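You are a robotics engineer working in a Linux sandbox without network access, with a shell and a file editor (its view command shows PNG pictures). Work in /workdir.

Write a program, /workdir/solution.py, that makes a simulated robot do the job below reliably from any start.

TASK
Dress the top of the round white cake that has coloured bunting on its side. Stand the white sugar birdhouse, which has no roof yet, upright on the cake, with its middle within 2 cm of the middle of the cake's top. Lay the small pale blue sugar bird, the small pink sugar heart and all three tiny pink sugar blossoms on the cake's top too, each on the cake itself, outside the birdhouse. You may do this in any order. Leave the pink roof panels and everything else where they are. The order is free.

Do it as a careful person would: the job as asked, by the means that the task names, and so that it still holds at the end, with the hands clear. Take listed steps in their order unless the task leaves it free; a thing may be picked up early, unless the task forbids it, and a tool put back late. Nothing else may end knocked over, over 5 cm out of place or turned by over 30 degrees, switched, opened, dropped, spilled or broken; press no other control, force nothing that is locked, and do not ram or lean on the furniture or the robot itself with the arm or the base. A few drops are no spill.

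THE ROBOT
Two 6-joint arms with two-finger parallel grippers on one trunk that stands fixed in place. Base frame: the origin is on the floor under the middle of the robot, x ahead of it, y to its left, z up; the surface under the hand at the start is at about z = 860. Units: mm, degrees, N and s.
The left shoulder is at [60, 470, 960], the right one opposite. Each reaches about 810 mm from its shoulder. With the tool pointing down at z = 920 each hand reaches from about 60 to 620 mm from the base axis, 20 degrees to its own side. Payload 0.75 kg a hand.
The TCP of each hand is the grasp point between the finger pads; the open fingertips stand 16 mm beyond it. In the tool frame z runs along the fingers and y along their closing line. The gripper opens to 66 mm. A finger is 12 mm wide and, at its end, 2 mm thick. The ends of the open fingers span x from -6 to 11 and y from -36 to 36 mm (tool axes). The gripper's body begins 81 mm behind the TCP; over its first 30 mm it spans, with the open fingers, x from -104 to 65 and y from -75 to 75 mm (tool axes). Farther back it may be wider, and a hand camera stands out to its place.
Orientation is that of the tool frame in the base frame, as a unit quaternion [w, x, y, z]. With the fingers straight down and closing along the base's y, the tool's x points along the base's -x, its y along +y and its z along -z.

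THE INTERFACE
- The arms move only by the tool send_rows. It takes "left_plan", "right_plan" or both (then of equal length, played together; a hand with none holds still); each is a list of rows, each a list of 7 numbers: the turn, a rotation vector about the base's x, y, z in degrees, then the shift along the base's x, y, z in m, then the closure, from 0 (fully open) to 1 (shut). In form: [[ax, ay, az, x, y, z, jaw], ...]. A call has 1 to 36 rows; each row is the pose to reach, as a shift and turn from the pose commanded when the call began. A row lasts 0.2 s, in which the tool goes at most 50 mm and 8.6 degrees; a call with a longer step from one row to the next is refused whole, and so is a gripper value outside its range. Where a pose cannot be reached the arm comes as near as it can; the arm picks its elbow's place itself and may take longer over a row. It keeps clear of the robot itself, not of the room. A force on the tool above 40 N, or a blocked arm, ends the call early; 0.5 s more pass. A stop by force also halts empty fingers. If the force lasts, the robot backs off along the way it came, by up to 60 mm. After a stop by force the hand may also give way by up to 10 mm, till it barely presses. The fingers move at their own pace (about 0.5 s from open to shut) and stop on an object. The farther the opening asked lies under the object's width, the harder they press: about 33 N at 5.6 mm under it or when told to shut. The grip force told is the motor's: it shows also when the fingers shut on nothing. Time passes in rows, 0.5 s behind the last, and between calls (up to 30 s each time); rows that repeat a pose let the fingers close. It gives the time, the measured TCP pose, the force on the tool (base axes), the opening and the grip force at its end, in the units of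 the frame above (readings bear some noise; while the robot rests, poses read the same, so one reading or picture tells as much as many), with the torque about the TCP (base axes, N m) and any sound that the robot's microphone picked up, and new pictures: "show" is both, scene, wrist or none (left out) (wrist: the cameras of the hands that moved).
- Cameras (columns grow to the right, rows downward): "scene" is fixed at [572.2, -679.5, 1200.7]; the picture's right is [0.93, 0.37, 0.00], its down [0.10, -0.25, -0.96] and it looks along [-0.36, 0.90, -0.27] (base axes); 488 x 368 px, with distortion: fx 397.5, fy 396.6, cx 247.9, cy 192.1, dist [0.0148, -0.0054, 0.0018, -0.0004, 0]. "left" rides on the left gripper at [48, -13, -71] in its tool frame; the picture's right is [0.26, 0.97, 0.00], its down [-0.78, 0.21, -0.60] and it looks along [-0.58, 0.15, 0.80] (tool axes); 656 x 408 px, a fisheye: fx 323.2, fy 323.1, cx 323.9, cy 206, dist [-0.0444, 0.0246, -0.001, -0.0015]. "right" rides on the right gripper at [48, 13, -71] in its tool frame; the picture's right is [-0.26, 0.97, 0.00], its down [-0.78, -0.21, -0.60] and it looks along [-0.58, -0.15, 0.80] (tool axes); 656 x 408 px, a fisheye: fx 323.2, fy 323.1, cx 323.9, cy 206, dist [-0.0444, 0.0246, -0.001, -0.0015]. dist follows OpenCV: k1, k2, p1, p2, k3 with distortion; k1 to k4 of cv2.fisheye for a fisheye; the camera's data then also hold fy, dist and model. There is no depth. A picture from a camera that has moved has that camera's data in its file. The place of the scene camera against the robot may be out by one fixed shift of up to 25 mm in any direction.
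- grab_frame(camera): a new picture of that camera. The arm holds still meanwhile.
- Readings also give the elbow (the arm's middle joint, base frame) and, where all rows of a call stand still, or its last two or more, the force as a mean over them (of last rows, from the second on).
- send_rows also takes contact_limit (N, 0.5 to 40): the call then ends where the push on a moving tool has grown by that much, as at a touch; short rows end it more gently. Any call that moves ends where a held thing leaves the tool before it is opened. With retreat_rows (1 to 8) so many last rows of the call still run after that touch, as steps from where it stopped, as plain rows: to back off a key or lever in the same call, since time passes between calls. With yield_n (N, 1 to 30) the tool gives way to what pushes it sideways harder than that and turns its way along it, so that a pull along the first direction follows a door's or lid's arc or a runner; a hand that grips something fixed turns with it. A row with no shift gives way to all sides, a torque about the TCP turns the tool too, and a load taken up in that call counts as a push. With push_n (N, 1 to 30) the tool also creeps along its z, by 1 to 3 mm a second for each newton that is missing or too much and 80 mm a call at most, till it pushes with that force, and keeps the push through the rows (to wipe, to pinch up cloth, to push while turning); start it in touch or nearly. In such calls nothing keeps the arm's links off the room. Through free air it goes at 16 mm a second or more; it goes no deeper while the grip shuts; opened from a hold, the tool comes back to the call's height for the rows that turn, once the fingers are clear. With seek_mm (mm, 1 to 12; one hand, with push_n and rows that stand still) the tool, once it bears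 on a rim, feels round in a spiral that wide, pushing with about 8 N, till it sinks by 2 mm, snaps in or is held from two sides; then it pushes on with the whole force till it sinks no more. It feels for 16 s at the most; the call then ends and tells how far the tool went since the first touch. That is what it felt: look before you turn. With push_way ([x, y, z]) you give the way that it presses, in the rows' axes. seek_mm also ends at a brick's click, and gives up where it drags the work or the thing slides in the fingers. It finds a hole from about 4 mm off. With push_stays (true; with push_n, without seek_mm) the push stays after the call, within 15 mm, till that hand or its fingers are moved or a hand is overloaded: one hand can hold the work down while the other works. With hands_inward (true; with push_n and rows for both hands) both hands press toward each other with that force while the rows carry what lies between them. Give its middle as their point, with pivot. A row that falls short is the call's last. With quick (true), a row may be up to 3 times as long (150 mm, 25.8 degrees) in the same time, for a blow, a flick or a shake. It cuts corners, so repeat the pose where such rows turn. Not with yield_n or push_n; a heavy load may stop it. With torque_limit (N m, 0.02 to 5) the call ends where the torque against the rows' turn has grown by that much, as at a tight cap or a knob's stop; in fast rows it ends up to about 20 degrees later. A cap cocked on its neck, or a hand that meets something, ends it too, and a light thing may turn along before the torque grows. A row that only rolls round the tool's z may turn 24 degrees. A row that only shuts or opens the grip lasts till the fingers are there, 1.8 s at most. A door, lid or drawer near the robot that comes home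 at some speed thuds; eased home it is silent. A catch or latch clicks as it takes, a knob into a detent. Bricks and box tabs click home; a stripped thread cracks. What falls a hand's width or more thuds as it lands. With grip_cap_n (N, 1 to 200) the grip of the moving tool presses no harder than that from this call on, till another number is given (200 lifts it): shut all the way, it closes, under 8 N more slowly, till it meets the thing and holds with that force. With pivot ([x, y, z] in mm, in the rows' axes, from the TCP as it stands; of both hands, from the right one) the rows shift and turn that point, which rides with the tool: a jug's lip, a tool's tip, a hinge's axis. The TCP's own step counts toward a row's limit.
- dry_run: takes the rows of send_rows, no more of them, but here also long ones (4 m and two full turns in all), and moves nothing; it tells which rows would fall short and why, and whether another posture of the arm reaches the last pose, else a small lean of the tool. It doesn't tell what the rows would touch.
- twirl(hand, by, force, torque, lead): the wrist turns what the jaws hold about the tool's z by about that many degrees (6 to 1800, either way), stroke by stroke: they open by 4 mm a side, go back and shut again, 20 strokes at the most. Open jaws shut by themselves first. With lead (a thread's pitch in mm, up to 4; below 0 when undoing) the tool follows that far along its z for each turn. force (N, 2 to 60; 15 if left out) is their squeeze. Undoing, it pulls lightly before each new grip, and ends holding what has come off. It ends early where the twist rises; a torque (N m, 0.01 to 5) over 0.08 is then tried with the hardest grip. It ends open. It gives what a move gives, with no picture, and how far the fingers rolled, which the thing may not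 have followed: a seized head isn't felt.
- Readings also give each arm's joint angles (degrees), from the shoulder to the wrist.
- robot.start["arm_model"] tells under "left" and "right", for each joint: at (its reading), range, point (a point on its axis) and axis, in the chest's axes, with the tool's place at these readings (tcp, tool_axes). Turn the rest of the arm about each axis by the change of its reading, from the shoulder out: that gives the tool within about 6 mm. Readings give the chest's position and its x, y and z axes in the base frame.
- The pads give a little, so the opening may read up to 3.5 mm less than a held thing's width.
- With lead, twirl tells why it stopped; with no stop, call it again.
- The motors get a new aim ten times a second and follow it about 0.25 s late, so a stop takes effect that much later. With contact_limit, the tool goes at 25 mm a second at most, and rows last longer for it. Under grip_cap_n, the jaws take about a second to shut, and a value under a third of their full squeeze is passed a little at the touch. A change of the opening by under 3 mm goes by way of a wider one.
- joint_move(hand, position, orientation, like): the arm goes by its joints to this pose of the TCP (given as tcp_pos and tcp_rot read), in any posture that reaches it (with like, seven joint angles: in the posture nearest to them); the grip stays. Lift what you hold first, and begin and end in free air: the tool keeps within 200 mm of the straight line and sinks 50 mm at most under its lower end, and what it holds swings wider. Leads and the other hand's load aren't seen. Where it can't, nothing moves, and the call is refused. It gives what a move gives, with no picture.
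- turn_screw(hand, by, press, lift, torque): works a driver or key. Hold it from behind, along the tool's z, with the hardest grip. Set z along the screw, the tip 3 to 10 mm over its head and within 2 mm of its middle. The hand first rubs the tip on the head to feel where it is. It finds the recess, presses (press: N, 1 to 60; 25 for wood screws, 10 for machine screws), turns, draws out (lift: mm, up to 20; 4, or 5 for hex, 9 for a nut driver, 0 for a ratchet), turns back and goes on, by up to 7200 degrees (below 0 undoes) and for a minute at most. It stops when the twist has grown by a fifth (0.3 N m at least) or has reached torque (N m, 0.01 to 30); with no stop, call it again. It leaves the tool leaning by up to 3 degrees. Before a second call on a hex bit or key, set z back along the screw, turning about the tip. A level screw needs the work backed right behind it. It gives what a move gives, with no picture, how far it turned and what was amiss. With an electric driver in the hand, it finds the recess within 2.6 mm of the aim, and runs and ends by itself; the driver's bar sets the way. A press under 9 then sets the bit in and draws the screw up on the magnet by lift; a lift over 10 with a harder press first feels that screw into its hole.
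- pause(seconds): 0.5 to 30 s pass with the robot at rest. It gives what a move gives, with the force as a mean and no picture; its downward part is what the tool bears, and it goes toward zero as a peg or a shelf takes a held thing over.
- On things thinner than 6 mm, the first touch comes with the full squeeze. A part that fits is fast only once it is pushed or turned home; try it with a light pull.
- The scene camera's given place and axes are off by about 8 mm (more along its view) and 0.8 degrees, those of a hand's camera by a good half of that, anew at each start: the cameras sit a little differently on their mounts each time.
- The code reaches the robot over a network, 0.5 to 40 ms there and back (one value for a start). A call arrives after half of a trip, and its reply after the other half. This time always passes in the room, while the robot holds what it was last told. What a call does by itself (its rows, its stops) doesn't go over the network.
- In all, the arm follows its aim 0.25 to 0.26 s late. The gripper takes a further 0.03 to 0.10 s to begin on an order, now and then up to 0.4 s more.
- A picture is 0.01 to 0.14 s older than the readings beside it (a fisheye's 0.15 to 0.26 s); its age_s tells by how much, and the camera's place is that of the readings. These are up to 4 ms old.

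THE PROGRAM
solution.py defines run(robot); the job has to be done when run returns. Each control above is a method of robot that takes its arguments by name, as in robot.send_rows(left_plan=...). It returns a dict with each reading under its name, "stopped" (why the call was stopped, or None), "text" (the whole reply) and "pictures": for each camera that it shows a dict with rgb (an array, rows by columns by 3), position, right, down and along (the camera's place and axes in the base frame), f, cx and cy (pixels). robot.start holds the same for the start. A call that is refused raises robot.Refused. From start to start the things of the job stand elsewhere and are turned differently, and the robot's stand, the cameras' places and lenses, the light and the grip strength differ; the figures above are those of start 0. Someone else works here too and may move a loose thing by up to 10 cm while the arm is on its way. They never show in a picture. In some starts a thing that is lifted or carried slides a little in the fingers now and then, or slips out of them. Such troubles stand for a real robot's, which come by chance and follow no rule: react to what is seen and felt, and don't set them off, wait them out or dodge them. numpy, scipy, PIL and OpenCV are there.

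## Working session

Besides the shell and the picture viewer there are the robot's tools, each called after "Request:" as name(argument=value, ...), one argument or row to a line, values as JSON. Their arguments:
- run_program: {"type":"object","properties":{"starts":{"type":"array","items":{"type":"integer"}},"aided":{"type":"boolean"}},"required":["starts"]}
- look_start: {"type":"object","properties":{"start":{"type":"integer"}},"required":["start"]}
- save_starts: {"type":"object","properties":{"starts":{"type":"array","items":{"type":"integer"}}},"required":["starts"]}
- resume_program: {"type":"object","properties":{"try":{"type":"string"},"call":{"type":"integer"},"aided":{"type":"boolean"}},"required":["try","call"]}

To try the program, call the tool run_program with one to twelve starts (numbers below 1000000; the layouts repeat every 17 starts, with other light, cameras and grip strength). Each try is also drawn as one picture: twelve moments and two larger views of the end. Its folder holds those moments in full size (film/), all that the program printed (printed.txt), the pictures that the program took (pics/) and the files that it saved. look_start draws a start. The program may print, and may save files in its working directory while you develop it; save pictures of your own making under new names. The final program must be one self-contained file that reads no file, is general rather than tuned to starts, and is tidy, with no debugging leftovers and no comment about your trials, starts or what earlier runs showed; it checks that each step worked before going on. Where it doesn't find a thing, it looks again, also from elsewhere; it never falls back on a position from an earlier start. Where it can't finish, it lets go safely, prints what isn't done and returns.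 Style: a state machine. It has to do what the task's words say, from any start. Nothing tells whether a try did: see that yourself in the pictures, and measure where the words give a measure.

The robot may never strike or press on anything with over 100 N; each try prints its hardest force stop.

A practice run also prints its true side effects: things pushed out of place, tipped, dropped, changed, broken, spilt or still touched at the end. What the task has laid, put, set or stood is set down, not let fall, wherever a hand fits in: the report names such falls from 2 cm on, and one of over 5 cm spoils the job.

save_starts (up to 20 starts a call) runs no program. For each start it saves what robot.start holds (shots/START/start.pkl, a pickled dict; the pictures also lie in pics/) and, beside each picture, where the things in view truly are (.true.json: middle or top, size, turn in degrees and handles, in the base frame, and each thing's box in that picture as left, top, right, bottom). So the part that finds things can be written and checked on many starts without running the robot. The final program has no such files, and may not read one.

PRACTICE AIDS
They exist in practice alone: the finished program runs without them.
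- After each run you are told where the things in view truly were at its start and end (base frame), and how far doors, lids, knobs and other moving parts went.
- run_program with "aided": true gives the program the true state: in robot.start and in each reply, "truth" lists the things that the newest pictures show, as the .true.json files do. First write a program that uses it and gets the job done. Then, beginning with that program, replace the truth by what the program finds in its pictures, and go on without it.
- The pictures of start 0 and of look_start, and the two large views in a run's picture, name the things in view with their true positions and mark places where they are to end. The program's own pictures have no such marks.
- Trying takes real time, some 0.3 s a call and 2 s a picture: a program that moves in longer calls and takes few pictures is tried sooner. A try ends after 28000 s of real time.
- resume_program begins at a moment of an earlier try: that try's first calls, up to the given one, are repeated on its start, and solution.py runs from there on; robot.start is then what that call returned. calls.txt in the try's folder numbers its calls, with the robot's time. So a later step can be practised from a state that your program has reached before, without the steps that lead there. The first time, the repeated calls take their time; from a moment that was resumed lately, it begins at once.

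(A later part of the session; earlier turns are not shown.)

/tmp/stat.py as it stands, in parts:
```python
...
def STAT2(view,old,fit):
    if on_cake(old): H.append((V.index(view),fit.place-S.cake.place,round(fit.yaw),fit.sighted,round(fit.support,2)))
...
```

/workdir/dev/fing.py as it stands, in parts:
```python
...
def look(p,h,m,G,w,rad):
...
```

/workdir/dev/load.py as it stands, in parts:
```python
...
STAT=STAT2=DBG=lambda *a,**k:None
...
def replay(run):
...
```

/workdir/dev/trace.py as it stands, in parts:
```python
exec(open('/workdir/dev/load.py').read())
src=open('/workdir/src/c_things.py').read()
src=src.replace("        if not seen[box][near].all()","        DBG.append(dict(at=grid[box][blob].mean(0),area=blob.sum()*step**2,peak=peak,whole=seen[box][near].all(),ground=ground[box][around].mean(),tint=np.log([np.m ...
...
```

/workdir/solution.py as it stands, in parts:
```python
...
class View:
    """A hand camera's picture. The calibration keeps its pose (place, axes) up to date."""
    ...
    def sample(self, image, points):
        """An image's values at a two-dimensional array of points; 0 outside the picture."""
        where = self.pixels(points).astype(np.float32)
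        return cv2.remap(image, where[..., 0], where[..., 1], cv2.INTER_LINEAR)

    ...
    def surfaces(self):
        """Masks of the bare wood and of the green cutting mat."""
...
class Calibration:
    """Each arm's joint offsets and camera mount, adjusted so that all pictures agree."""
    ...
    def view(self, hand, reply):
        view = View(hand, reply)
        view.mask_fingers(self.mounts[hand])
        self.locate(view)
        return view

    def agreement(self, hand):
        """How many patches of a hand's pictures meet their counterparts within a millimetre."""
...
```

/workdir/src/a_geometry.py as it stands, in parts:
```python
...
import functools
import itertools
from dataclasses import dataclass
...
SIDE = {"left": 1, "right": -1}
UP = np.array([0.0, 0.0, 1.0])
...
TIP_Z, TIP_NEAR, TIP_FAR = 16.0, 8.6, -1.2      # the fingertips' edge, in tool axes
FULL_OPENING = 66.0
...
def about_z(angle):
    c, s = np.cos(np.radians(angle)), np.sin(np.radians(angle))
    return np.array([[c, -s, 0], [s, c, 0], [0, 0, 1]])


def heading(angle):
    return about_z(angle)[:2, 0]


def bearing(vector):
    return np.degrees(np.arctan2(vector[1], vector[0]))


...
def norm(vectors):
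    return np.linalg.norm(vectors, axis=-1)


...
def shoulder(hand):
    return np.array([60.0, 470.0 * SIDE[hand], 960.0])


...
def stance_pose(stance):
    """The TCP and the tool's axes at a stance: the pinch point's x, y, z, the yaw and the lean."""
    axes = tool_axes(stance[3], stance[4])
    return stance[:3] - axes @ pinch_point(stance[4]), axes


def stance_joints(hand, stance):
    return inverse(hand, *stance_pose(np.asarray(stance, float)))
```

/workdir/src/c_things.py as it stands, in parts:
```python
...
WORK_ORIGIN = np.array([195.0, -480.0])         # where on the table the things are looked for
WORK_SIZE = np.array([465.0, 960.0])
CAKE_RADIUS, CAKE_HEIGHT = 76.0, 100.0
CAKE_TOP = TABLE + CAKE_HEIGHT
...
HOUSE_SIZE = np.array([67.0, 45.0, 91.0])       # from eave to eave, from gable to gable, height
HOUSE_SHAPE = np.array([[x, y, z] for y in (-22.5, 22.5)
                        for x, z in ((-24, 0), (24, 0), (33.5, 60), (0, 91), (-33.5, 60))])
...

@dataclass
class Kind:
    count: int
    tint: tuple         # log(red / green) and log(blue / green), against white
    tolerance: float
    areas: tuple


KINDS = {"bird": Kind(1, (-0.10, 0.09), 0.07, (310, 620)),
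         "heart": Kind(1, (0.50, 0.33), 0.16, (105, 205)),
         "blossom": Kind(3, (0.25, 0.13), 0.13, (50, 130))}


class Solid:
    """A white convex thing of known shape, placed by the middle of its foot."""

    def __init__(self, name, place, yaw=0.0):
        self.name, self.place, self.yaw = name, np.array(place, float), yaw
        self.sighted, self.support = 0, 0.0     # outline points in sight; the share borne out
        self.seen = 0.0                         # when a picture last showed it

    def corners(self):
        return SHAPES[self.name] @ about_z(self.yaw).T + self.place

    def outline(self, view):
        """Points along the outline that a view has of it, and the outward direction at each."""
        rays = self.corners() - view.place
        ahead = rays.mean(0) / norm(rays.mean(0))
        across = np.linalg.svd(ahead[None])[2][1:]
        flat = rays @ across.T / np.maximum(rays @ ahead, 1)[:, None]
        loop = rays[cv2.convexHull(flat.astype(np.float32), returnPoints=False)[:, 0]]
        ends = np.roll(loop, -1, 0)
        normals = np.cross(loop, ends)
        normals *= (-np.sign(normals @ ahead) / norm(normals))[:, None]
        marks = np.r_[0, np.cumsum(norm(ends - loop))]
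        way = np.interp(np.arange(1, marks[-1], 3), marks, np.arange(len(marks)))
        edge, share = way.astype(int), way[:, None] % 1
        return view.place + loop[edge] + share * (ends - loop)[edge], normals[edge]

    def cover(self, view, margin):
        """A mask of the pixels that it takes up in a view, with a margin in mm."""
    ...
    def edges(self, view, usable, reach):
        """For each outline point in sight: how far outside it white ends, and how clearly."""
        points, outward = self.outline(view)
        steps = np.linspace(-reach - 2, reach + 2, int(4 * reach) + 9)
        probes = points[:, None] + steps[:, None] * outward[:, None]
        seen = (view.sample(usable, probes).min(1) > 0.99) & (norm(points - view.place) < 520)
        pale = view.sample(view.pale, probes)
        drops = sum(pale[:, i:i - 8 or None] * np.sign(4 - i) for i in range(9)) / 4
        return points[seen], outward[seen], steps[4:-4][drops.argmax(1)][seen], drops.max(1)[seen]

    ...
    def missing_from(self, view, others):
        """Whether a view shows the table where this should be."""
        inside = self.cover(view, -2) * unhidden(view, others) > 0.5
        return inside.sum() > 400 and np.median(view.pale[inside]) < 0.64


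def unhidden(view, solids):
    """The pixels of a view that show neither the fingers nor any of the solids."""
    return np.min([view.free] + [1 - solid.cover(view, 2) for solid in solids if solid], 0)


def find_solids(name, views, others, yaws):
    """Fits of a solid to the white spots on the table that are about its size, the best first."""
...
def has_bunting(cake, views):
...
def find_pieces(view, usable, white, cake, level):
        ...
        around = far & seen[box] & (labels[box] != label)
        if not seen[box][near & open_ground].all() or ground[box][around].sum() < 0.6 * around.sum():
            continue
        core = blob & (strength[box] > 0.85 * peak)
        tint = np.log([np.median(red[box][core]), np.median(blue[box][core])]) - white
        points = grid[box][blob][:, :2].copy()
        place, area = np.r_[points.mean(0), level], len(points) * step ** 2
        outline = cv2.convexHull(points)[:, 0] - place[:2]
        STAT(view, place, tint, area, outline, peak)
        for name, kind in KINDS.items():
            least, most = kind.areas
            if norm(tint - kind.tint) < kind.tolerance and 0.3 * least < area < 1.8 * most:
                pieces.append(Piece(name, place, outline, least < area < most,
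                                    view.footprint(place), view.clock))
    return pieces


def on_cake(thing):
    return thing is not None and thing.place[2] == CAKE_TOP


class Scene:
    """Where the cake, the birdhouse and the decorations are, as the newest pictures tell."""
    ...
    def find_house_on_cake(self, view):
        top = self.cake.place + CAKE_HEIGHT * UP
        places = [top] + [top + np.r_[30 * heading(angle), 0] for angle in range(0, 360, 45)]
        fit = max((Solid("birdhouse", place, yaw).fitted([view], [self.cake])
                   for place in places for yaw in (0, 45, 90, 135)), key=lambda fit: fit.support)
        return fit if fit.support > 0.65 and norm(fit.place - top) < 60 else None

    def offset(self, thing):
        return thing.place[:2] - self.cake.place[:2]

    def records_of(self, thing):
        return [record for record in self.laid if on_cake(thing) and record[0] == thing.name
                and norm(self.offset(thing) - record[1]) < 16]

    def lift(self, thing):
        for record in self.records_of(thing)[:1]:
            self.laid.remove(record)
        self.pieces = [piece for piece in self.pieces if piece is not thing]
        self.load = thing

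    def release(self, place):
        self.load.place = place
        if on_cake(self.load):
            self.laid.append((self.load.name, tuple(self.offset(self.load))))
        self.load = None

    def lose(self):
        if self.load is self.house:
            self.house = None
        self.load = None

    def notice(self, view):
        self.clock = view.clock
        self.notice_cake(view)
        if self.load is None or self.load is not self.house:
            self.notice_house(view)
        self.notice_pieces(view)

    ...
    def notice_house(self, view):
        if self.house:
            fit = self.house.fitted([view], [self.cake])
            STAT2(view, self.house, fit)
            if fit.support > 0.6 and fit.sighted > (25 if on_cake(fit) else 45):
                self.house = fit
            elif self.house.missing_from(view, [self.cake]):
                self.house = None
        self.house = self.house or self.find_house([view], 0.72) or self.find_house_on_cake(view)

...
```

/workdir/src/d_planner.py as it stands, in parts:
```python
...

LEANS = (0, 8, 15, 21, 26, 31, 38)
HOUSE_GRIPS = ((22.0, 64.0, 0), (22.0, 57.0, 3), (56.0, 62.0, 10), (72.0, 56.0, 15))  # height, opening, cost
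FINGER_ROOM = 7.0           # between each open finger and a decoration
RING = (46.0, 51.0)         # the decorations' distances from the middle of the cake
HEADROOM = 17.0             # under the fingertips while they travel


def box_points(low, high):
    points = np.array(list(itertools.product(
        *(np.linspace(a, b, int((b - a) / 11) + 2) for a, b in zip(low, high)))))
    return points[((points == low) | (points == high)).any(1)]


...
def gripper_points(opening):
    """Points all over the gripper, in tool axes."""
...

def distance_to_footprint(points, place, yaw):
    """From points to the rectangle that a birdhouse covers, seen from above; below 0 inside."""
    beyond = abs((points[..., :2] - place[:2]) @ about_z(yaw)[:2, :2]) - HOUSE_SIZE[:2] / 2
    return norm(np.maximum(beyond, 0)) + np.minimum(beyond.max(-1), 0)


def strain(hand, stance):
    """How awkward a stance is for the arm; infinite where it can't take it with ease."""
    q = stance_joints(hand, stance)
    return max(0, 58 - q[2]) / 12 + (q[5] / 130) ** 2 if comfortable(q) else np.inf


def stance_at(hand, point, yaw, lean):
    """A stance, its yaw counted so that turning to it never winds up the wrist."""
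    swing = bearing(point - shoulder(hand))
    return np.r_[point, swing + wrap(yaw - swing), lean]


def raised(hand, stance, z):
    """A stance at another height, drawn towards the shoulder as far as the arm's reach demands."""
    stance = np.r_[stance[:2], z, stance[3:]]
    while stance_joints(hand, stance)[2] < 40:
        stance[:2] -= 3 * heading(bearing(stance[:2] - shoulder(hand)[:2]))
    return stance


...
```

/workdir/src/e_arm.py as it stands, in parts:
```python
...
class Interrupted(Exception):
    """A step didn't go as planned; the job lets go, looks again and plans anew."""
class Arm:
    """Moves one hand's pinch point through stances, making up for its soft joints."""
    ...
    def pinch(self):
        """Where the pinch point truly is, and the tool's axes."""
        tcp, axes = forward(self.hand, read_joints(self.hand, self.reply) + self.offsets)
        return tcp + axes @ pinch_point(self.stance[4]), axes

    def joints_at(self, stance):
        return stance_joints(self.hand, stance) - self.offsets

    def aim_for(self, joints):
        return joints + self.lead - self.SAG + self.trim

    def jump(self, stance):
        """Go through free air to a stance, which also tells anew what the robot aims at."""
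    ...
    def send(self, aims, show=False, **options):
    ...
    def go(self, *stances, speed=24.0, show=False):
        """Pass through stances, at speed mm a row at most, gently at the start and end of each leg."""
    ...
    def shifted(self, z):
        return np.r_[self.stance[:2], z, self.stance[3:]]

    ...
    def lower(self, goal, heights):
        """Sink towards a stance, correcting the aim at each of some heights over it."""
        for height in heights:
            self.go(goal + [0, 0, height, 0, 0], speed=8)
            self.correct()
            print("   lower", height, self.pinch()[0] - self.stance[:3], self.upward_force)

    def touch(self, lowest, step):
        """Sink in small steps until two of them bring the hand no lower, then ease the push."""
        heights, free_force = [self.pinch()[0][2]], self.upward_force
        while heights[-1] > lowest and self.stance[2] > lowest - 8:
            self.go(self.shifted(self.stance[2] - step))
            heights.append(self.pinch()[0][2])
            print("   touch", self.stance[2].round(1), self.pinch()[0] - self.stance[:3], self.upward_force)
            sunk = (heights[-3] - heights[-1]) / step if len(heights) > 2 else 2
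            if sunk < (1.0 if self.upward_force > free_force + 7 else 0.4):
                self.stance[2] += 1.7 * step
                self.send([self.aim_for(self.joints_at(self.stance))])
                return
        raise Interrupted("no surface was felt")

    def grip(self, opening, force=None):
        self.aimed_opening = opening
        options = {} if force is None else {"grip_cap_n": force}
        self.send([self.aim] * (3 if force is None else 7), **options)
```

View /tmp/a.png

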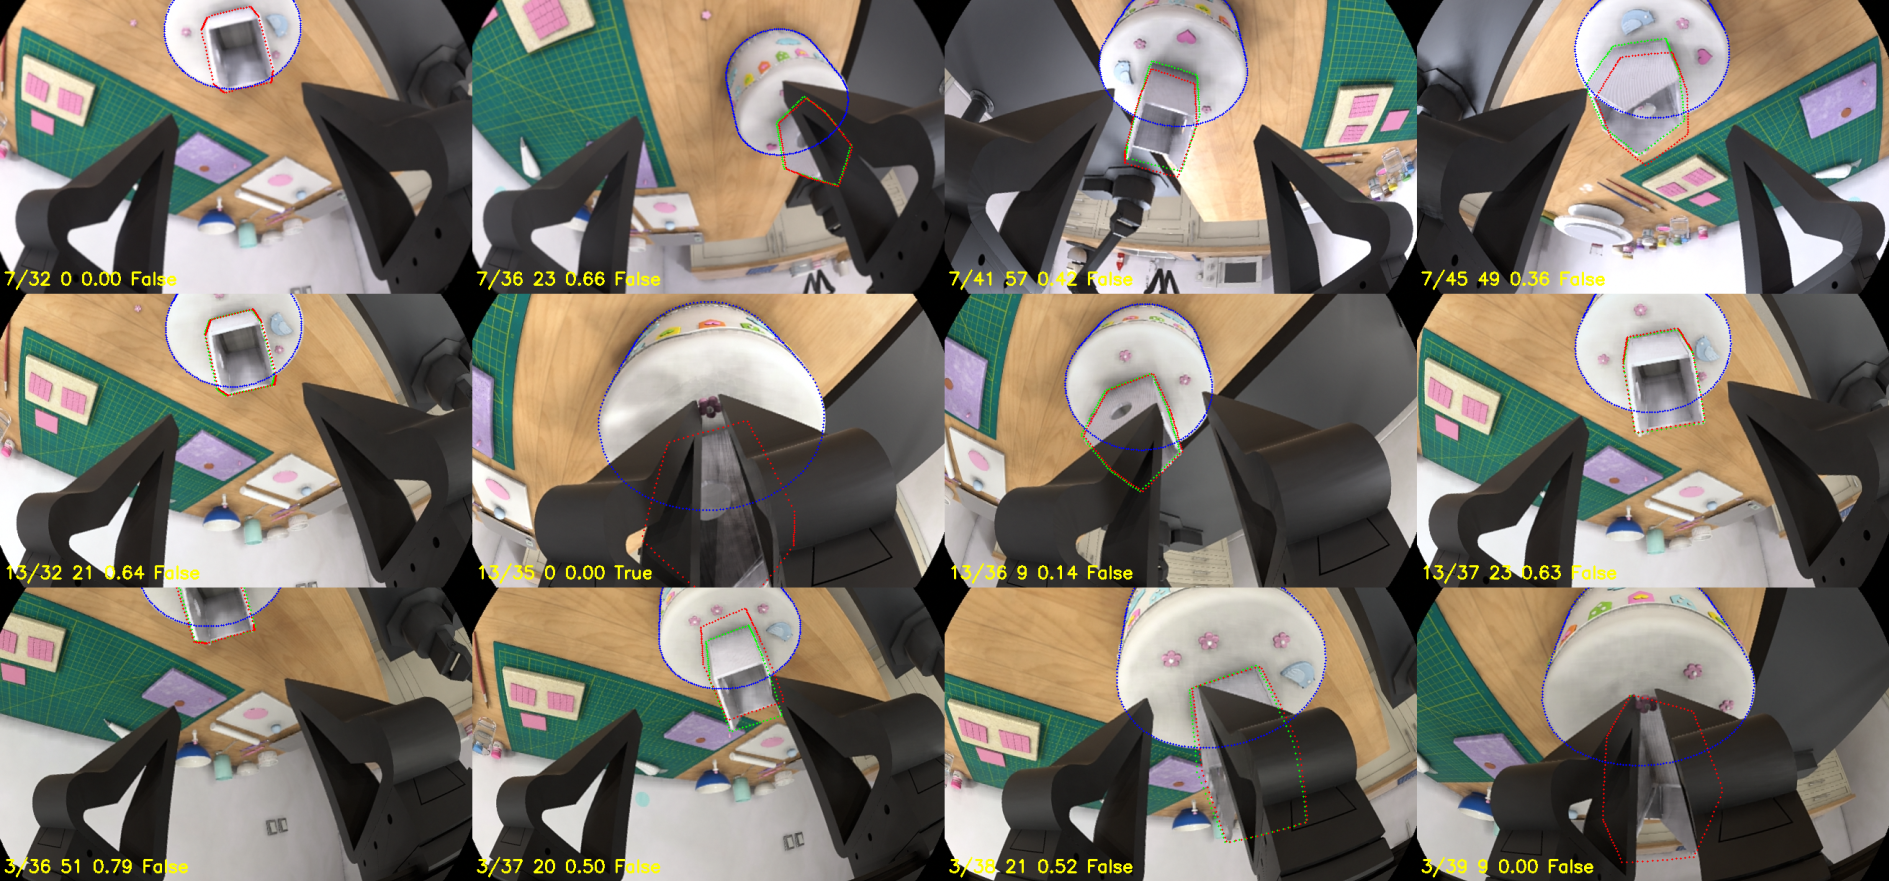

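```bash
cd /workdir && python - <<'E'
p='src/c_things.py';s=open(p).read()
s=s.replace('''        seen = (view.sample(usable, probes).min(1) > 0.99) & (norm(points - view.place) < 520)
''','''        seen = (view.sample(usable, probes).min(1) > 0.99) & (norm(points - view.place) < 520)
        if self.name == "birdhouse":        # without a roof it has no ridge
            seen &= points[:, 2] < self.place[2] + HOUSE_SIZE[2] - 1
''')
s=s.replace('''        inside = self.cover(view, -2) * unhidden(view, others) > 0.5
        return inside.sum() > 400 and np.median(view.pale[inside]) < 0.64
''','''        inside = self.cover(view, -4) * unhidden(view, others) > 0.5
        return inside.sum() > 400 and np.mean(np.maximum(*view.surfaces())[inside]) > 0.6
''')
s=s.replace("HOUSE_SHAPE = np.array(","HOUSE_FOOT = np.array([48.0, 45.0])\nHOUSE_SHAPE = np.array(")
s=s.replace('''    areas: tuple

''','''    areas: tuple        # the least and the most that it seems to cover when it lies flat
    width: float        # the least that the fingers read on it

''')
s=s.replace('''Kind(1, (-0.10, 0.09), 0.07, (310, 620))''','''Kind(1, (-0.09, 0.08), 0.07, (360, 570), 15.0)''')
s=s.replace('''Kind(1, (0.50, 0.33), 0.16, (105, 205))''','''Kind(1, (0.50, 0.33), 0.17, (120, 205), 11.0)''')
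s=s.replace('''Kind(3, (0.25, 0.13), 0.13, (50, 130))''','''Kind(3, (0.24, 0.12), 0.12, (62, 128), 7.5)''')
s=s.replace("        STAT(view, place, tint, area, outline, peak)\n","")
s=s.replace("            STAT2(view, self.house, fit)\n","            DBG('   house fit', fit.place - self.cake.place, round(fit.yaw), fit.sighted, round(fit.support, 2))\n")
s=s.replace("if fit.support > 0.6 and fit.sighted > (25 if on_cake(fit) else 45):","if fit.support > 0.66 and (fit.sighted > 42 or on_cake(fit)):")
s=s.replace("return fit if fit.support > 0.65 and norm(fit.place - top) < 60 else None","return fit if fit.support > 0.72 and norm(fit.place - top) < 60 else None")
open(p,'w').write(s)

p='src/d_planner.py';s=open(p).read()
s=s.replace(s[s.index("LEANS ="):s.index("def box_points")],'''LEANS = (0, 8, 15, 21, 26, 31, 38)
# Height, opening and cost of the grips on the birdhouse: below its hole, or else above it.
HOUSE_GRIPS = ((22.0, 64.0, 0), (22.0, 57.0, 3), (56.0, 62.0, 10), (72.0, 56.0, 15))
FINGER_ROOM = 7.0           # between each open finger and a decoration
RING = (45.0, 49.0)         # the decorations' distances from the middle of the cake
HEADROOM = 17.0             # under the fingertips while they travel
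SLIDE = 14.0                # how far the birdhouse may sink between the fingers
NUDGE = 28.0                # how far a decoration is pushed when it can't be taken as it lies


''')
s=s.replace('''def distance_to_footprint(points, place, yaw):
    """From points to the rectangle that a birdhouse covers, seen from above; below 0 inside."""
    beyond = abs((points[..., :2] - place[:2]) @ about_z(yaw)[:2, :2]) - HOUSE_SIZE[:2] / 2
''','''def distance_to_house(points, place, yaw, size=HOUSE_SIZE[:2]):
    """From points to a birdhouse seen from above, or to its foot alone; below 0 inside."""
    beyond = abs((points[..., :2] - place[:2]) @ about_z(yaw)[:2, :2]) - size / 2
''')
s=s[:s.index("@dataclass\nclass Grasp")]+'''@dataclass
class Grasp:
    hand: str
    stance: np.ndarray
    cost: float
    opening: float
    width: float
    outline: np.ndarray     # of the thing seen from above, around the pinch point at yaw 0
    height: float           # of the pinch point over the thing's underside

    @property
    def depth(self):
        """How far the thing reaches up between the fingers."""
        return HOUSE_SIZE[2] - self.height if self.height else 0.0

    @property
    def hang(self):
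        """How far below the pinch point the thing may come."""
        return self.height + SLIDE if self.height else 0.0


@dataclass
class Nudge:
    hand: str
    stance: np.ndarray
    stroke: np.ndarray      # added to the stance
    opening = depth = 0.0


class Planner:
    """Finds stances for taking and laying things that the arms reach without touching anything."""

    def __init__(self, scene):
        self.scene = scene

    def clearance(self, stance, points, ignore):
        """The least gap from the gripper's points to the things; high parts need a wider one."""
        scene, house, spare = self.scene, self.scene.house, 0.05 * (TIP_Z - points[:, 2])
        tcp, axes = stance_pose(stance)
        points = tcp + points @ axes.T
        gaps = [np.full(len(points), 60.0)]

        def gap(level_gap, top):
            return np.hypot(np.maximum(level_gap, 0), np.maximum(points[:, 2] - top, 0)) - spare

        cake_top = CAKE_TOP if house else CAKE_TOP + HOUSE_SIZE[2]      # it may stand there unseen
        if stance[2] < cake_top - 5:
            gaps.append(gap(norm(points[:, :2] - scene.cake.place[:2]) - CAKE_RADIUS, cake_top))
        if house and house is not ignore:
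            gaps.append(gap(distance_to_house(points, house.place, house.yaw),
                            house.place[2] + HOUSE_SIZE[2]))
        for piece in scene.pieces:
            if piece is not ignore and norm(piece.place - stance[:3]) < 70:
                gaps.append(gap(norm(points[:, :2] - piece.place[:2]) - norm(piece.outline).max(),
                                piece.place[2] + 5))
        return np.min(gaps)

    def awkwardness(self, hand, stance, points, ignore):
        cost = strain(hand, stance)
        gap = self.clearance(stance, points, ignore) if np.isfinite(cost) else 0
        return cost + (max(0, 14 - gap) / 4) ** 2 if gap > 2 else np.inf

    def grasps(self, thing, hands):
        """The best grasp of a thing for each hand and lean that have one, the best first."""
        best = {}
        for yaw, point, misfit, opening, width, outline in self.grips(thing):
            points = gripper_points(opening)
            for hand, lean in itertools.product(hands, LEANS):
                stance = stance_at(hand, point, yaw, lean)
                cost = misfit + (lean / 20) ** 2 + self.awkwardness(hand, stance, points, thing)
                if cost < (best[hand, lean].cost if (hand, lean) in best else np.inf):
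                    best[hand, lean] = Grasp(hand, stance, cost, opening, width, outline,
                                             point[2] - thing.place[2])
        return sorted(best.values(), key=lambda grasp: grasp.cost)

    @staticmethod
    def grips(thing):
        """Ways to close on a thing: across the gables, or about across a decoration's least width."""
        if isinstance(thing, Solid):
            for yaw, (height, opening, cost) in itertools.product((0, 180), HOUSE_GRIPS):
                yield (thing.yaw + yaw, thing.place + height * UP, cost, opening, HOUSE_SIZE[1],
                       HOUSE_SHAPE[:, :2])
        elif thing.flat:
            outlines = {yaw: thing.outline @ about_z(yaw)[:2, :2] for yaw in range(0, 360, 10)}
            least = min(np.ptp(outline[:, 1]) for outline in outlines.values())
            for yaw, outline in outlines.items():
                width = np.ptp(outline[:, 1])
                middle = outline[:, 1].min() + width / 2
                if width < least + 3:
                    yield (yaw, thing.place + np.r_[middle * heading(yaw + 90), 0],
                           max(0, width - least - 1), width + 2 * FINGER_ROOM, width,
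                           outline - [0, middle])

    def grasp(self, thing, hands=SIDE):
        """The best grasp from which a thing can also be laid on the cake, or None."""
        return next((grasp for grasp in self.grasps(thing, hands)
                     if self.placing(thing, grasp) is not None), None)

    def room_around(self, piece, spot):
        """How far a spot, on the level of a decoration, is from edges and from the other things."""
        scene, level = self.scene, piece.place[2]
        out = norm(spot - scene.cake.place[:2])
        gaps = [CAKE_RADIUS - 10 - out] if on_cake(piece) else [
            out - CAKE_RADIUS, *(spot - WORK_ORIGIN - 10), *(WORK_ORIGIN + WORK_SIZE - 60 - spot)]
        if scene.house.place[2] == level:
            gaps.append(distance_to_house(spot, scene.house.place, scene.house.yaw))
        return min(gaps + [2 * (norm(spot - other.hull()).min() - 8) for other in scene.pieces
                           if other is not piece and other.place[2] == level])

    def nudge(self, piece, hands=SIDE):
        """A stroke of the shut fingers that tips a decoration flat and into the open, or None."""
        options, push = [], NUDGE / 3 if on_cake(piece) else NUDGE
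        for way in range(0, 360, 10):
            along = piece.outline @ heading(way)
            room = self.room_around(piece, piece.place[:2] + push * heading(way))
            if room < 10:
                continue
            stroke = np.r_[(push + FINGER_ROOM) * heading(way), 0, 0, 0]
            cost = max(0, 45 - room) / 2 + (0 if piece.flat else 2 * np.ptp(along))
            behind = piece.place[:2] + (along.min() - FINGER_ROOM - 2) * heading(way)
            for hand, lean, yaw, aside in itertools.product(hands, LEANS, (way - 90, way + 90), (0, 3, 6)):
                point = np.r_[behind - aside * heading(yaw), piece.place[2]]
                options.append((cost + 2 * aside + (lean / 20) ** 2,
                                Nudge(hand, stance_at(hand, point, yaw, lean), stroke)))
        points = gripper_points(0)
        return cheapest(options, lambda nudge: max(
            self.awkwardness(nudge.hand, nudge.stance + share * nudge.stroke, points, piece)
            for share in (0, 0.3, 0.6, 1)))

    def house_pose(self):
        """Where the birdhouse stands on the cake, or is meant to."""
        house, middle = self.scene.house, self.scene.cake.place + CAKE_HEIGHT * UP
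        if on_cake(house) and house is not self.scene.load:
            return house.place, house.yaw
        hand = "left" if house and house.place[1] > middle[1] else "right"
        return middle, bearing(middle - shoulder(hand))

    def in_place(self, thing):
        """Whether a thing was set down on the cake and is where it should be."""
        scene = self.scene
        if not scene.records_of(thing):
            return False
        if isinstance(thing, Solid):
            return norm(scene.offset(thing)) < 13
        return (thing.flat and norm(scene.offset(thing)) < 59
                and norm(scene.offset(thing) + thing.outline).max() < 71
                and distance_to_house(thing.hull(), *self.house_pose(), HOUSE_FOOT).min() > 1)

    def placing(self, thing, grasp):
        """The stance at which to let go of a thing on the cake, or None."""
        hand, lean = grasp.hand, grasp.stance[4]
        middle, house_pose = self.scene.cake.place + CAKE_HEIGHT * UP, self.house_pose()
        others = [piece.hull() for piece in filter(on_cake, self.scene.pieces) if piece is not thing]
        options = []
        if isinstance(thing, Solid):
            for yaw in range(0, 360, 5):
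                room = min([distance_to_house(hull, middle, yaw, HOUSE_FOOT).min() for hull in others],
                           default=30)
                if room > 3:
                    options.append(((max(0, 14 - room) / 3) ** 2,
                                    stance_at(hand, middle + grasp.height * UP, yaw, lean)))
        else:
            for radius, angle, yaw in itertools.product(RING, range(0, 360, 12), range(0, 360, 20)):
                point = middle + np.r_[radius * heading(angle), 0]
                hull = point[:2] + grasp.outline @ about_z(yaw)[:2, :2].T
                room = min([distance_to_house(hull, *house_pose).min(),
                            CAKE_RADIUS - norm(hull - middle[:2]).max()]
                           + [norm(hull[:, None] - other).min() - 4 for other in others])
                if room > 5:
                    options.append(((max(0, 15 - room) / 3) ** 2, stance_at(hand, point, yaw, lean)))
        points, hover = gripper_points(grasp.opening - 4), np.r_[(HEADROOM + SLIDE) * UP, 0, 0]
        return cheapest(options, lambda stance: (
            strain(hand, stance + hover) + abs(stance[3] - grasp.stance[3]) / 300
            + self.awkwardness(hand, stance, points, thing)))

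    def route(self, hand, start, goal, opening, hang):
        """Stances that lead up, over everything and down; a load may hang below the fingertips."""
        points = gripper_points(opening)
        for level in (CAKE_TOP + HEADROOM + hang, CAKE_TOP + HOUSE_SIZE[2] + HEADROOM):
            a, b = (raised(hand, stance, max(stance[2], level)) for stance in (start, goal))
            if all(self.clearance(a + share * (b - a), points, self.scene.load) > 6
                   for share in np.linspace(0, 1, 40)):
                break
        return [a, b] if goal[2] >= level else [a, b, goal]
'''
s=s.replace('''@dataclass
class Grasp:''','''def cheapest(options, further_cost):
    """Of pairs of a cost and an option, the option that costs least with its further cost, or None."""
    best, least = None, np.inf
    for cost, option in sorted(options, key=lambda pair: pair[0]):
        if cost >= least:
            break
        cost += further_cost(option)
        if cost < least:
            best, least = option, cost
    return best


@dataclass
class Grasp:''')
open(p,'w').write(s)

p='src/e_arm.py';s=open(p).read()
s=s.replace('print("   lower"','DBG("   lower"')
s=s[:s.index("    def touch(")]+'''    def touch(self, lowest, step):
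        """Sink in small steps until two of them bring the hand hardly lower, then ease the push."""
        heights, free_force = [self.pinch()[0][2]], self.upward_force
        free_lag = heights[0] - self.stance[2]
        while heights[-1] > lowest and self.stance[2] > lowest - 8:
            self.go(self.shifted(self.stance[2] - step))
            heights.append(self.pinch()[0][2])
            free_lag = min(free_lag, heights[-1] - self.stance[2])
            DBG("   touch", self.stance[2].round(1), self.pinch()[0] - self.stance[:3], self.upward_force)
            pressed = self.upward_force > free_force + 7
            if len(heights) > 2 and heights[-3] - heights[-1] < (1.0 if pressed else 0.4) * step:
                self.stance[2], self.lead = heights[-1] - free_lag, self.lead / 2
                self.send([self.aim_for(self.joints_at(self.stance))])
                DBG("   eased", self.stance[2].round(1), self.pinch()[0] - self.stance[:3], self.upward_force)
                return
        raise Interrupted("no surface was felt")

    def grip(self, opening):
        self.aimed_opening = opening
        self.send([self.aim] * 3)

    def close(self, force):
        """Shut the fingers with a gentle force, and wait until they have come to rest."""
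        self.aimed_opening = 0.0
        for rows in (6, 2, 2, 2, 2):
            before = self.opening
            self.send([self.aim] * rows, grip_cap_n=force)
            DBG("   close", self.opening, self.reply[self.hand + "_grasp_force"], self.upward_force)
            if before - self.opening < 0.4:
                break
'''
open(p,'w').write(s)
E
cat > src/f_job.py <<'E'
# ------------------------------------------------------------------ the job

# Stances of the left hand; the right hand's are their mirror images.
PARK = (200, 430, 1100, 0, 0)
SURVEY = ((280, 290, 1080, 10, 0), (400, 320, 1030, -70, 10), (440, 170, 1030, -120, 0),
          (330, 90, 1050, 40, 0), (260, 130, 1050, -30, 12))
LOOKOUTS = ((300, 200, 1020, -90, 0), (400, 120, 1020, 0, 0), (470, 260, 1020, -40, 0),
            (370, 230, 1020, 60, 0), (240, 80, 1020, -60, 0), (470, 110, 1010, -90, 8),
            (330, 370, 1020, -20, 0), (250, 250, 1020, -130, 0))
GRIP_FORCE = 12.0       # N
MOST_ATTEMPTS = {"bird": 10, "heart": 10, "blossom": 20, "birdhouse": 6}
MOST_STEPS = 500


def mirrored(hand, stance):
    return np.array(stance, float) * [1, SIDE[hand], 1, SIDE[hand], 1]


class Job:
    """The state machine. Each state is a method that returns the next state, or None at the end."""

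    def __init__(self, robot):
        self.robot = robot
        self.arms = {hand: Arm(robot, hand) for hand in SIDE}
        self.arm = None                     # the one at work; the other is parked
        self.calibration = self.scene = self.planner = None
        self.thing = self.plan = None       # what is being fetched, and by which grasp or nudge
        self.held_width = 0.0
        self.attempts = Counter()           # by the things' names
        self.misses = Counter()             # likewise, grasps that failed in a row
        self.lookouts = []                  # not yet tried in the present search
        self.viewpoints = []                # likewise, for the look at the finished cake
        self.touched = 0.0                  # when the hand last let go of something

    def run(self):
        state, failed_in_a_row = self.survey, 0
        for _ in range(MOST_STEPS):
            DBG(state.__name__, self.thing and self.thing.name, self.arm and self.arm.stance.round())
            try:
                state, failed_in_a_row = state(), 0
            except (Interrupted, self.robot.Refused) as trouble:
                print(f"{state.__name__}: {trouble}")
                failed_in_a_row += 1
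                state = self.recover if failed_in_a_row < 4 else None
            if state is None:
                break
        undone = self.undone(self.touched)
        print("Not done, or not seen done: " + ", ".join(undone) if undone else "The cake is dressed.")

    # -------------------------------------------------------------- helpers

    def use(self, hand):
        if self.arm is not None and self.arm.hand != hand:
            self.travel(mirrored(self.arm.hand, PARK))
        self.arm = self.arms[hand]

    def travel(self, goal, look=False):
        """Go to a stance over everything that stands in the way, and take a picture there."""
        arm, loaded = self.arm, self.scene.load is not None
        route = self.planner.route(arm.hand, arm.stance, goal, max(arm.opening, arm.aimed_opening),
                                   self.plan.hang if loaded else 0)
        arm.go(*route[:2], speed=18 if loaded else 24, show=look and len(route) == 2)
        if len(route) > 2:
            arm.go(goal, speed=10, show=look)
        if loaded:
            self.follow_load()
        if look:
            self.scene.notice(self.calibration.view(arm.hand, arm.reply))

    def rise(self, by, speed=8):
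        self.arm.go(raised(self.arm.hand, self.arm.stance, self.arm.stance[2] + by), speed=speed)

    def safe_height(self):
        """From where on the fingers may open and move freely."""
        house = self.scene.house
        return HEADROOM + (CAKE_TOP + HOUSE_SIZE[2] if house is None or on_cake(house) else CAKE_TOP)

    def look_from(self, hand, stance):
        """Take a picture from a stance, or from the safe height over it, with the fingers open."""
        self.use(hand)
        if self.arm.stance[2] < self.safe_height():
            self.rise(self.safe_height() - self.arm.stance[2], speed=20)
        self.arm.aimed_opening = FULL_OPENING
        self.travel(raised(hand, stance, max(stance[2], self.safe_height())), look=True)

    def look_at(self, hand, stance, rise):
        """Look at a stance's pinch point, from some way back along the fingers."""
        rise = max(rise, self.safe_height() - stance[2])
        back = rise * np.tan(np.radians(stance[4])) * heading(stance[3])
        self.look_from(hand, stance + np.r_[-back, rise, 0, 0])

    def cake_viewpoints(self, hand):
        """Stances from which the birdhouse on the cake stands out against the table."""
        middle = self.scene.cake.place
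        yaws = [bearing(middle - shoulder(hand)) + swing for swing in (0, -50, 50)]
        return [(hand, stance_at(hand, np.r_[middle[:2] - 90 * heading(yaw), 1060], yaw, 8))
                for yaw in yaws]

    def new_search(self, around):
        lookouts = [(hand, mirrored(hand, stance)) for hand in SIDE for stance in SURVEY[1:] + LOOKOUTS]
        self.viewpoints = self.cake_viewpoints("left") + self.cake_viewpoints("right")
        self.lookouts = sorted(lookouts + self.viewpoints, key=lambda lookout: norm(
            lookout[1][:2] + 20 * heading(lookout[1][3]) - around[:2]))

    def holding(self):
        return self.scene.load is not None and abs(self.arm.opening / self.held_width - 1) < 0.3

    def follow_load(self):
        if not self.holding():
            raise Interrupted(f"the {self.thing.name} has left the fingers")
        if self.thing is self.scene.house:
            self.thing.place = self.arm.pinch()[0] - self.plan.height * UP
            self.thing.yaw = self.arm.stance[3]

    def things(self):
        return [thing for thing in self.scene.pieces + [self.scene.house]
                if thing and thing is not self.scene.load]

    def seen_again(self, within):
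        """The thing being fetched as the newest picture shows it, or None."""
        near = [thing for thing in self.things() if thing.name == self.thing.name
                and thing.seen == self.scene.clock and norm(thing.place - self.thing.place) < within]
        return min(near, key=lambda thing: norm(thing.place - self.thing.place), default=None)

    def undone(self, seen_after=-1.0):
        wanted = Counter({name: kind.count for name, kind in KINDS.items()}, birdhouse=1)
        if self.scene:
            wanted -= Counter(thing.name for thing in self.things()
                              if thing.seen > seen_after and self.planner.in_place(thing))
        return list(wanted.elements())

    def grasp_of(self, thing, hands=SIDE):
        """A grasp, unless a decoration has twice escaped one as it lies."""
        hopeless = isinstance(thing, Piece) and self.misses[thing.name] >= 2
        return None if hopeless else self.planner.grasp(thing, hands)

    def replan(self, thing):
        """Plan anew for the hand at work, with the thing as it is seen now."""
        if thing is None or self.scene.house is None:
            raise Interrupted(f"the {self.thing.name} or the birdhouse has been moved")
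        self.thing = thing
        if self.planner.in_place(thing):
            return self.choose
        plan = self.grasp_of(thing, [self.arm.hand])
        if plan is None and isinstance(self.plan, Nudge):
            plan = self.planner.nudge(thing, [self.arm.hand])
        if plan is None:
            raise Interrupted(f"the {thing.name} can't be taken as it is")
        self.plan = plan
        return self.align

    # -------------------------------------------------------------- states

    def survey(self):
        """Look over the table with both hands, calibrate, and find the cake and the things."""
        views = []
        for hand, arm in self.arms.items():
            arm.jump(mirrored(hand, PARK))
        for stances in (SURVEY, LOOKOUTS[:4]):
            for hand, arm in self.arms.items():
                for stance in stances:
                    arm.go(mirrored(hand, stance), show=True)
                    views.append(View(hand, arm.reply))
                arm.go(mirrored(hand, PARK))
            self.calibration = Calibration(views)
            cake = next((fit for fit in find_solids("cake", views, [], (0,))
                         if fit.support > 0.4 and has_bunting(fit, views)), None)
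            DBG("agreement", [self.calibration.agreement(hand) for hand in SIDE], self.calibration.offsets)
            if cake and min(map(self.calibration.agreement, SIDE)) > 100:
                break
        else:
            print("The cake wasn't found, or the pictures of the table don't agree.")
            return None
        self.scene = Scene(cake, views)
        self.planner = Planner(self.scene)
        for hand, arm in self.arms.items():
            arm.offsets = self.calibration.offsets[hand]
            arm.jump(mirrored(hand, PARK))
        self.new_search(cake.place)
        return self.choose

    def choose(self):
        """Pick the next thing to fetch: the decorations, largest first, and then the birdhouse."""
        scene, planner = self.scene, self.planner
        DBG("   pieces", [(p.name, p.place.round().tolist(), int(p.flat)) for p in scene.pieces], "house", scene.house and scene.house.place, "cake", scene.cake.place)
        wanted = [name for name in self.undone() if self.attempts[name] < MOST_ATTEMPTS[name]]
        if not wanted:
            return self.inspect
        if scene.house is None:
            return self.search
        pieces = [piece for piece in scene.pieces if piece.name in wanted and not planner.in_place(piece)]
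        pieces.sort(key=lambda piece: (list(KINDS).index(piece.name), -piece.place[1]))
        away_from_house = [piece for piece in pieces if norm(piece.place - scene.house.place) > 95]
        unfound = Counter(wanted) - Counter(thing.name for thing in pieces + [scene.house])
        house = [scene.house] if "birdhouse" in wanted and not (unfound and self.lookouts) else []
        for plan_for, things in ((self.grasp_of, pieces), (planner.nudge, away_from_house),
                                 (self.grasp_of, house), (planner.nudge, pieces)):
            for thing in things:
                plan = plan_for(thing)
                if plan:
                    self.thing, self.plan = thing, plan
                    self.attempts[thing.name] += 1
                    return self.approach
        return self.search

    def search(self):
        """Look from one more place for what is missing."""
        if not self.lookouts:
            return self.inspect
        self.look_from(*self.lookouts.pop(0))
        return self.choose

    def approach(self):
        """See from a safe height that the thing is still where it was."""
        self.look_at(self.plan.hand, self.plan.stance, 60 + self.plan.depth)
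        return self.replan(self.seen_again(30))

    def align(self):
        """Hover just over the thing and measure it once more."""
        arm, plan, before = self.arm, self.plan, self.thing
        arm.grip(plan.opening)
        self.travel(raised(arm.hand, plan.stance, plan.stance[2] + 22 + plan.depth), look=True)
        thing = self.seen_again(14)
        if thing is None:
            raise Interrupted(f"the {before.name} isn't under the hand")
        self.thing = thing
        plan.stance[:3] += thing.place - before.place
        DBG("   moved", thing.place - before.place, plan.stance, type(plan).__name__, getattr(plan, "stroke", ""), round(getattr(plan, "cost", 0), 1), "gap", self.planner.clearance(plan.stance, gripper_points(plan.opening), thing).round(1))
        if self.planner.clearance(plan.stance, gripper_points(plan.opening), thing) < 1:
            raise Interrupted(f"there is no room around the {thing.name}")
        if isinstance(thing, Piece) and thing.flat != before.flat:
            raise Interrupted(f"the {thing.name} doesn't lie as it seemed to")
        return self.nudge if isinstance(plan, Nudge) else self.take

    def sink_to_surface(self, stance):
        self.arm.lower(stance, (14, 9, 6, 3.5))
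        self.arm.touch(stance[2] - 8, 1.5)

    def nudge(self):
        """Push a decoration along its surface to where, or until, it can be taken."""
        self.sink_to_surface(self.plan.stance)
        self.arm.go(self.arm.stance + self.plan.stroke, speed=4)
        DBG("   nudged", self.arm.pinch()[0] - self.arm.stance[:3], self.arm.reply[self.arm.hand + "_wrist_force"])
        self.arm.go(self.arm.stance - 0.1 * self.plan.stroke + [0, 0, 3, 0, 0])
        self.misses[self.thing.name], self.touched = 0, self.arm.reply["clock"]
        self.new_search(self.arm.stance)
        self.look_at(self.arm.hand, self.arm.stance, 60)
        return self.choose

    def take(self):
        """Sink around the thing, down to the surface for a decoration, close on it and lift it."""
        arm, grasp, thing = self.arm, self.plan, self.thing
        if isinstance(thing, Piece):
            self.sink_to_surface(grasp.stance)
            least = KINDS[thing.name].width
        else:
            arm.lower(grasp.stance, (grasp.depth + 10, grasp.depth / 2, 4, 0))
            least = grasp.width - 5
        arm.close(GRIP_FORCE)
        self.held_width = arm.opening
        self.misses[thing.name] += 1
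        DBG("   width", arm.opening, round(grasp.width, 1), arm.pinch()[0] - grasp.stance[:3])
        if not least < arm.opening < grasp.width + 1.5:
            raise Interrupted(f"the fingers missed the {thing.name}")
        self.scene.lift(thing)
        self.rise(15, speed=6)
        self.follow_load()
        self.misses[thing.name] = 0
        return self.carry

    def carry(self):
        """Bring the thing over its place on the cake, and look at the cake from there."""
        goal = self.planner.placing(self.thing, self.plan)
        if goal is not None:
            self.travel(self.hovering(goal), look=True)
        return self.lay

    def hovering(self, goal):
        return raised(self.arm.hand, goal, goal[2] - self.plan.height + self.plan.hang + HEADROOM)

    def lay(self):
        """Lower the load until it bears and let go; put it back if the cake has no place for it."""
        arm, grasp, thing = self.arm, self.plan, self.thing
        goal = self.planner.placing(thing, grasp) if self.scene.house else None
        goal = grasp.stance if goal is None else goal
        DBG("   lay", goal, self.arm.opening)
        self.travel(self.hovering(goal))
        if isinstance(thing, Piece):
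            arm.lower(goal, (9, 6))
            arm.touch(goal[2] - 10, 1.5)
        else:
            arm.lower(goal, (SLIDE + 9, SLIDE + 5))
            arm.touch(goal[2] - 14, 2)
        self.follow_load()
        arm.grip(min(max(grasp.opening - 4 - grasp.width, 8) + arm.opening, FULL_OPENING))
        self.scene.release(np.r_[arm.pinch()[0][:2], round(goal[2] - grasp.height)])
        self.touched = arm.reply["clock"]
        self.rise(20 + grasp.depth)
        return self.verify

    def verify(self):
        """Look at what was set down, if need be from several sides."""
        self.new_search(self.thing.place)
        if isinstance(self.thing, Piece) or not on_cake(self.thing):
            self.look_at(self.arm.hand, self.arm.stance, 40)
        for viewpoint in self.cake_viewpoints(self.arm.hand):
            if self.scene.clock > self.touched and self.seen_again(20):
                return self.choose
            self.look_from(*viewpoint)
        print(f"The {self.thing.name} is hard to see where it was set down.")
        return self.choose

    def inspect(self):
        """See each thing on the cake once more after the last one was let go."""
        unseen = [thing for thing in self.things() if on_cake(thing) and thing.seen < self.touched]
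        if not unseen or not self.viewpoints:
            return self.finish
        self.viewpoints.sort(key=lambda point: norm(point[1][:2] - unseen[0].place[:2]))
        self.look_from(*self.viewpoints.pop(0))
        return self.choose

    def recover(self):
        """After trouble: keep a thing that is still held, else open; rise and look."""
        if self.arm is None:
            return self.survey if self.scene is None else self.choose
        arm, holding = self.arm, self.holding()
        if not holding:
            self.scene.lose()
            if arm.aimed_opening == 0:
                arm.grip(self.plan.opening)
        spot = arm.stance
        self.rise(max(10, self.safe_height() + (self.plan.hang if holding else 0) - spot[2]), speed=12)
        arm.jump(arm.stance)
        if holding:
            self.attempts[self.thing.name] += 1
            return self.carry
        self.new_search(spot)
        self.look_at(arm.hand, arm.stance, 50)
        return self.choose

    def finish(self):
        if self.arm is not None:
            self.travel(mirrored(self.arm.hand, PARK))
        return None


def run(robot):
    Job(robot).run()
E
sed -i 's/^import itertools$/import itertools\nfrom collections import Counter/' src/a_geometry.py
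cat > build.sh <<'E'
#!/bin/bash
cd /workdir
python - "$@" <<'PY'
import glob,sys
parts=[open(f).read().strip('\n') for f in sorted(glob.glob('src/*.py'))]
s='\n\n\n'.join(parts)+'\n'
for a in sys.argv[1:]:
    if a.endswith('.py'): s+=open(a).read()
if 'dev' in sys.argv: s+='\nDBG = print\n'+open('dev/rec.py').read()
else: s=''.join(l for l in s.splitlines(True) if not l.lstrip().startswith('DBG('))
open('solution.py','w').write(s)
compile(s,'solution.py','exec')
print(len(s.splitlines()),'lines')
PY
E
./build.sh dev
cat > /tmp/t7.py <<'E'
exec(open('/workdir/dev/load.py').read())
for run in sys.argv[1:]:
    L,V,C=replay(run);V=V[:10]
    S=Scene(find_solids('cake',V,[],(0,))[0],V);P=Planner(S)
    print(run,'cake',S.cake.place[:2].round(),'house',S.house.place[:2].round(),round(S.house.support,2))
    todo=sorted(S.pieces,key=lambda p:-np.ptp(p.outline,axis=0).sum())+[S.house]
    for th in todo+todo:
        if th.place[2]>900: continue
        t=time.time();g=P.grasp(th)
        if g is None:
            n=P.nudge(th) if th is not S.house else None
            print('   NONE',th.name,th.place,n and (n.hand,n.stance,n.stroke[:2]),'t %.1f'%(time.time()-t))
            continue
        pl=P.placing(th,g)
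        if g.cost>4 or th is S.house: print('   %-8s %-5s'%(th.name,g.hand),g.stance.round(),'w %.1f cost %.1f gap %.0f'%(g.width,g.cost,P.clearance(g.stance,gripper_points(g.opening),th)),'->',(pl-np.r_[S.cake.place,0,0]).round(),'gap %.0f q2 %.0f t %.1f'%(P.clearance(pl,gripper_points(g.opening),th),stance_joints(g.hand,pl)[2],time.time()-t))
        if th is not S.house:
            th.place=pl[:3];th.outline=g.outline@about_z(pl[3])[:2,:2].T
        else: th.place=np.r_[pl[:2],CAKE_TOP];th.yaw=pl[3]
E
export OMP_NUM_THREADS=1 OPENBLAS_NUM_THREADS=1; (python /tmp/t7.py 009_start{1,3,4,7,8,9,10,11} > /tmp/o1 2>&1 & python /tmp/t7.py 009_start{12,13,15,16} 006_start{0,2,5,6,14} >/tmp/o2 2>&1; wait; cat /tmp/o1 /tmp/o2)
```

```text
1511 lines
009_start1 cake [347.  50.] house [ 395. -236.] 0.89
   birdhouse right [ 395. -236.  882.   -0.   21.] w 45.0 cost 1.3 gap 60 -> [  0.   0. 122.  60.  21.] gap 18 q2 50 t 0.4
009_start3 cake [346.  49.] house [380. -84.] 0.91
   birdhouse right [380. -84. 882. 180.  31.] w 45.0 cost 12.2 gap 6 -> [  0.   0. 122.  55.  31.] gap 18 q2 68 t 0.1
009_start4 cake [345.  -0.] house [ 446. -317.] 0.86
   birdhouse right [ 446. -317.  882.   -1.   15.] w 45.0 cost 0.6 gap 60 -> [  0.   0. 122.  50.  15.] gap 18 q2 60 t 0.2
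009_start7 cake [339.  -2.] house [ 455. -154.] 0.81
   NONE blossom [ 433.29 -109.41  860.  ] None t 5.0
   birdhouse right [ 455. -154.  882.   -0.    8.] w 45.0 cost 0.3 gap 24 -> [  0.   0. 122.  50.   8.] gap 17 q2 49 t 0.2
009_start8 cake [341.  -2.] house [ 443. -260.] 0.88
   birdhouse right [ 443. -260.  882.   -1.   15.] w 45.0 cost 0.7 gap 60 -> [  0.   0. 122.  60.  15.] gap 18 q2 61 t 0.3
009_start9 cake [391.  -0.] house [550. -99.] 0.89
   birdhouse right [550. -99. 882.  -1.  21.] w 45.0 cost 2.1 gap 16 -> [  0.   0. 122.  60.  21.] gap 18 q2 59 t 0.2
009_start10 cake [343.  -5.] house [ 357. -238.] 0.91
   birdhouse right [ 357. -238.  882.   -0.    8.] w 45.0 cost 0.3 gap 60 -> [  0.   0. 122.  65.   8.] gap 17 q2 49 t 0.1
009_start11 cake [341.  -2.] house [ 437. -268.] 0.87
   birdhouse right [ 437. -268.  882.   -0.   15.] w 45.0 cost 0.6 gap 60 -> [  0.   0. 122.  65.  15.] gap 17 q2 61 t 0.4
009_start12 cake [342.   2.] house [ 434. -134.] 0.86
   birdhouse right [ 434. -134.  882.  179.   15.] w 45.0 cost 1.7 gap 31 -> [  0.   0. 122.  60.  15.] gap 18 q2 60 t 0.3
009_start13 cake [341.  -2.] house [ 482. -165.] 0.83
   NONE blossom [ 415.95 -113.94  860.  ] None t 5.4
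   birdhouse right [ 482. -165.  882.    0.    8.] w 45.0 cost 0.2 gap 56 -> [  0.   0. 122.  60.   8.] gap 18 q2 49 t 0.2
009_start15 cake [344.  -1.] house [ 454. -307.] 0.87
   NONE bird [373.24 108.58 860.  ] ('left', array([349.1 , 108.58, 860.  , -90.  ,  15.  ]), array([35.,  0.])) t 0.3
   birdhouse right [ 454. -307.  882.   -1.   15.] w 45.0 cost 0.6 gap 60 -> [  0.   0. 122.  55.  15.] gap 20 q2 60 t 0.2
   NONE bird [373.24 108.58 860.  ] ('left', array([349.1 , 108.58, 860.  , -90.  ,  26.  ]), array([35.,  0.])) t 0.7
009_start16 cake [339.   1.] house [ 422. -305.] 0.87
   birdhouse right [ 422. -305.  882.   -1.   15.] w 45.0 cost 0.6 gap 60 -> [  0.   0. 122.  60.  15.] gap 18 q2 61 t 0.2
006_start0 cake [344.  -1.] house [ 333. -240.] 0.91
   birdhouse right [ 333. -240.  882.   -1.   15.] w 45.0 cost 0.7 gap 60 -> [  0.   0. 122.  45.  15.] gap 17 q2 59 t 0.2
006_start2 cake [346.   1.] house [484. -69.] 0.88
   birdhouse right [484. -69. 916.  -0.  15.] w 45.0 cost 11.5 gap 16 -> [  0.   0. 156.  60.  15.] gap 60 q2 51 t 0.1
006_start5 cake [337.  -1.] house [ 396. -161.] 0.86
   birdhouse right [ 396. -161.  882.   -1.    8.] w 45.0 cost 0.3 gap 14 -> [  0.   0. 122.  60.   8.] gap 18 q2 49 t 0.2
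006_start6 cake [343.   2.] house [ 438. -151.] 0.82
   birdhouse right [ 438. -151.  882.   -0.   15.] w 45.0 cost 0.8 gap 13 -> [  0.   0. 122.  50.  15.] gap 18 q2 59 t 0.2
006_start14 cake [342.  -4.] house [ 475. -199.] 0.91
   birdhouse right [ 475. -199.  882.   -0.    8.] w 45.0 cost 0.2 gap 60 -> [  0.   0. 122.  60.   8.] gap 17 q2 49 t 0.2
```

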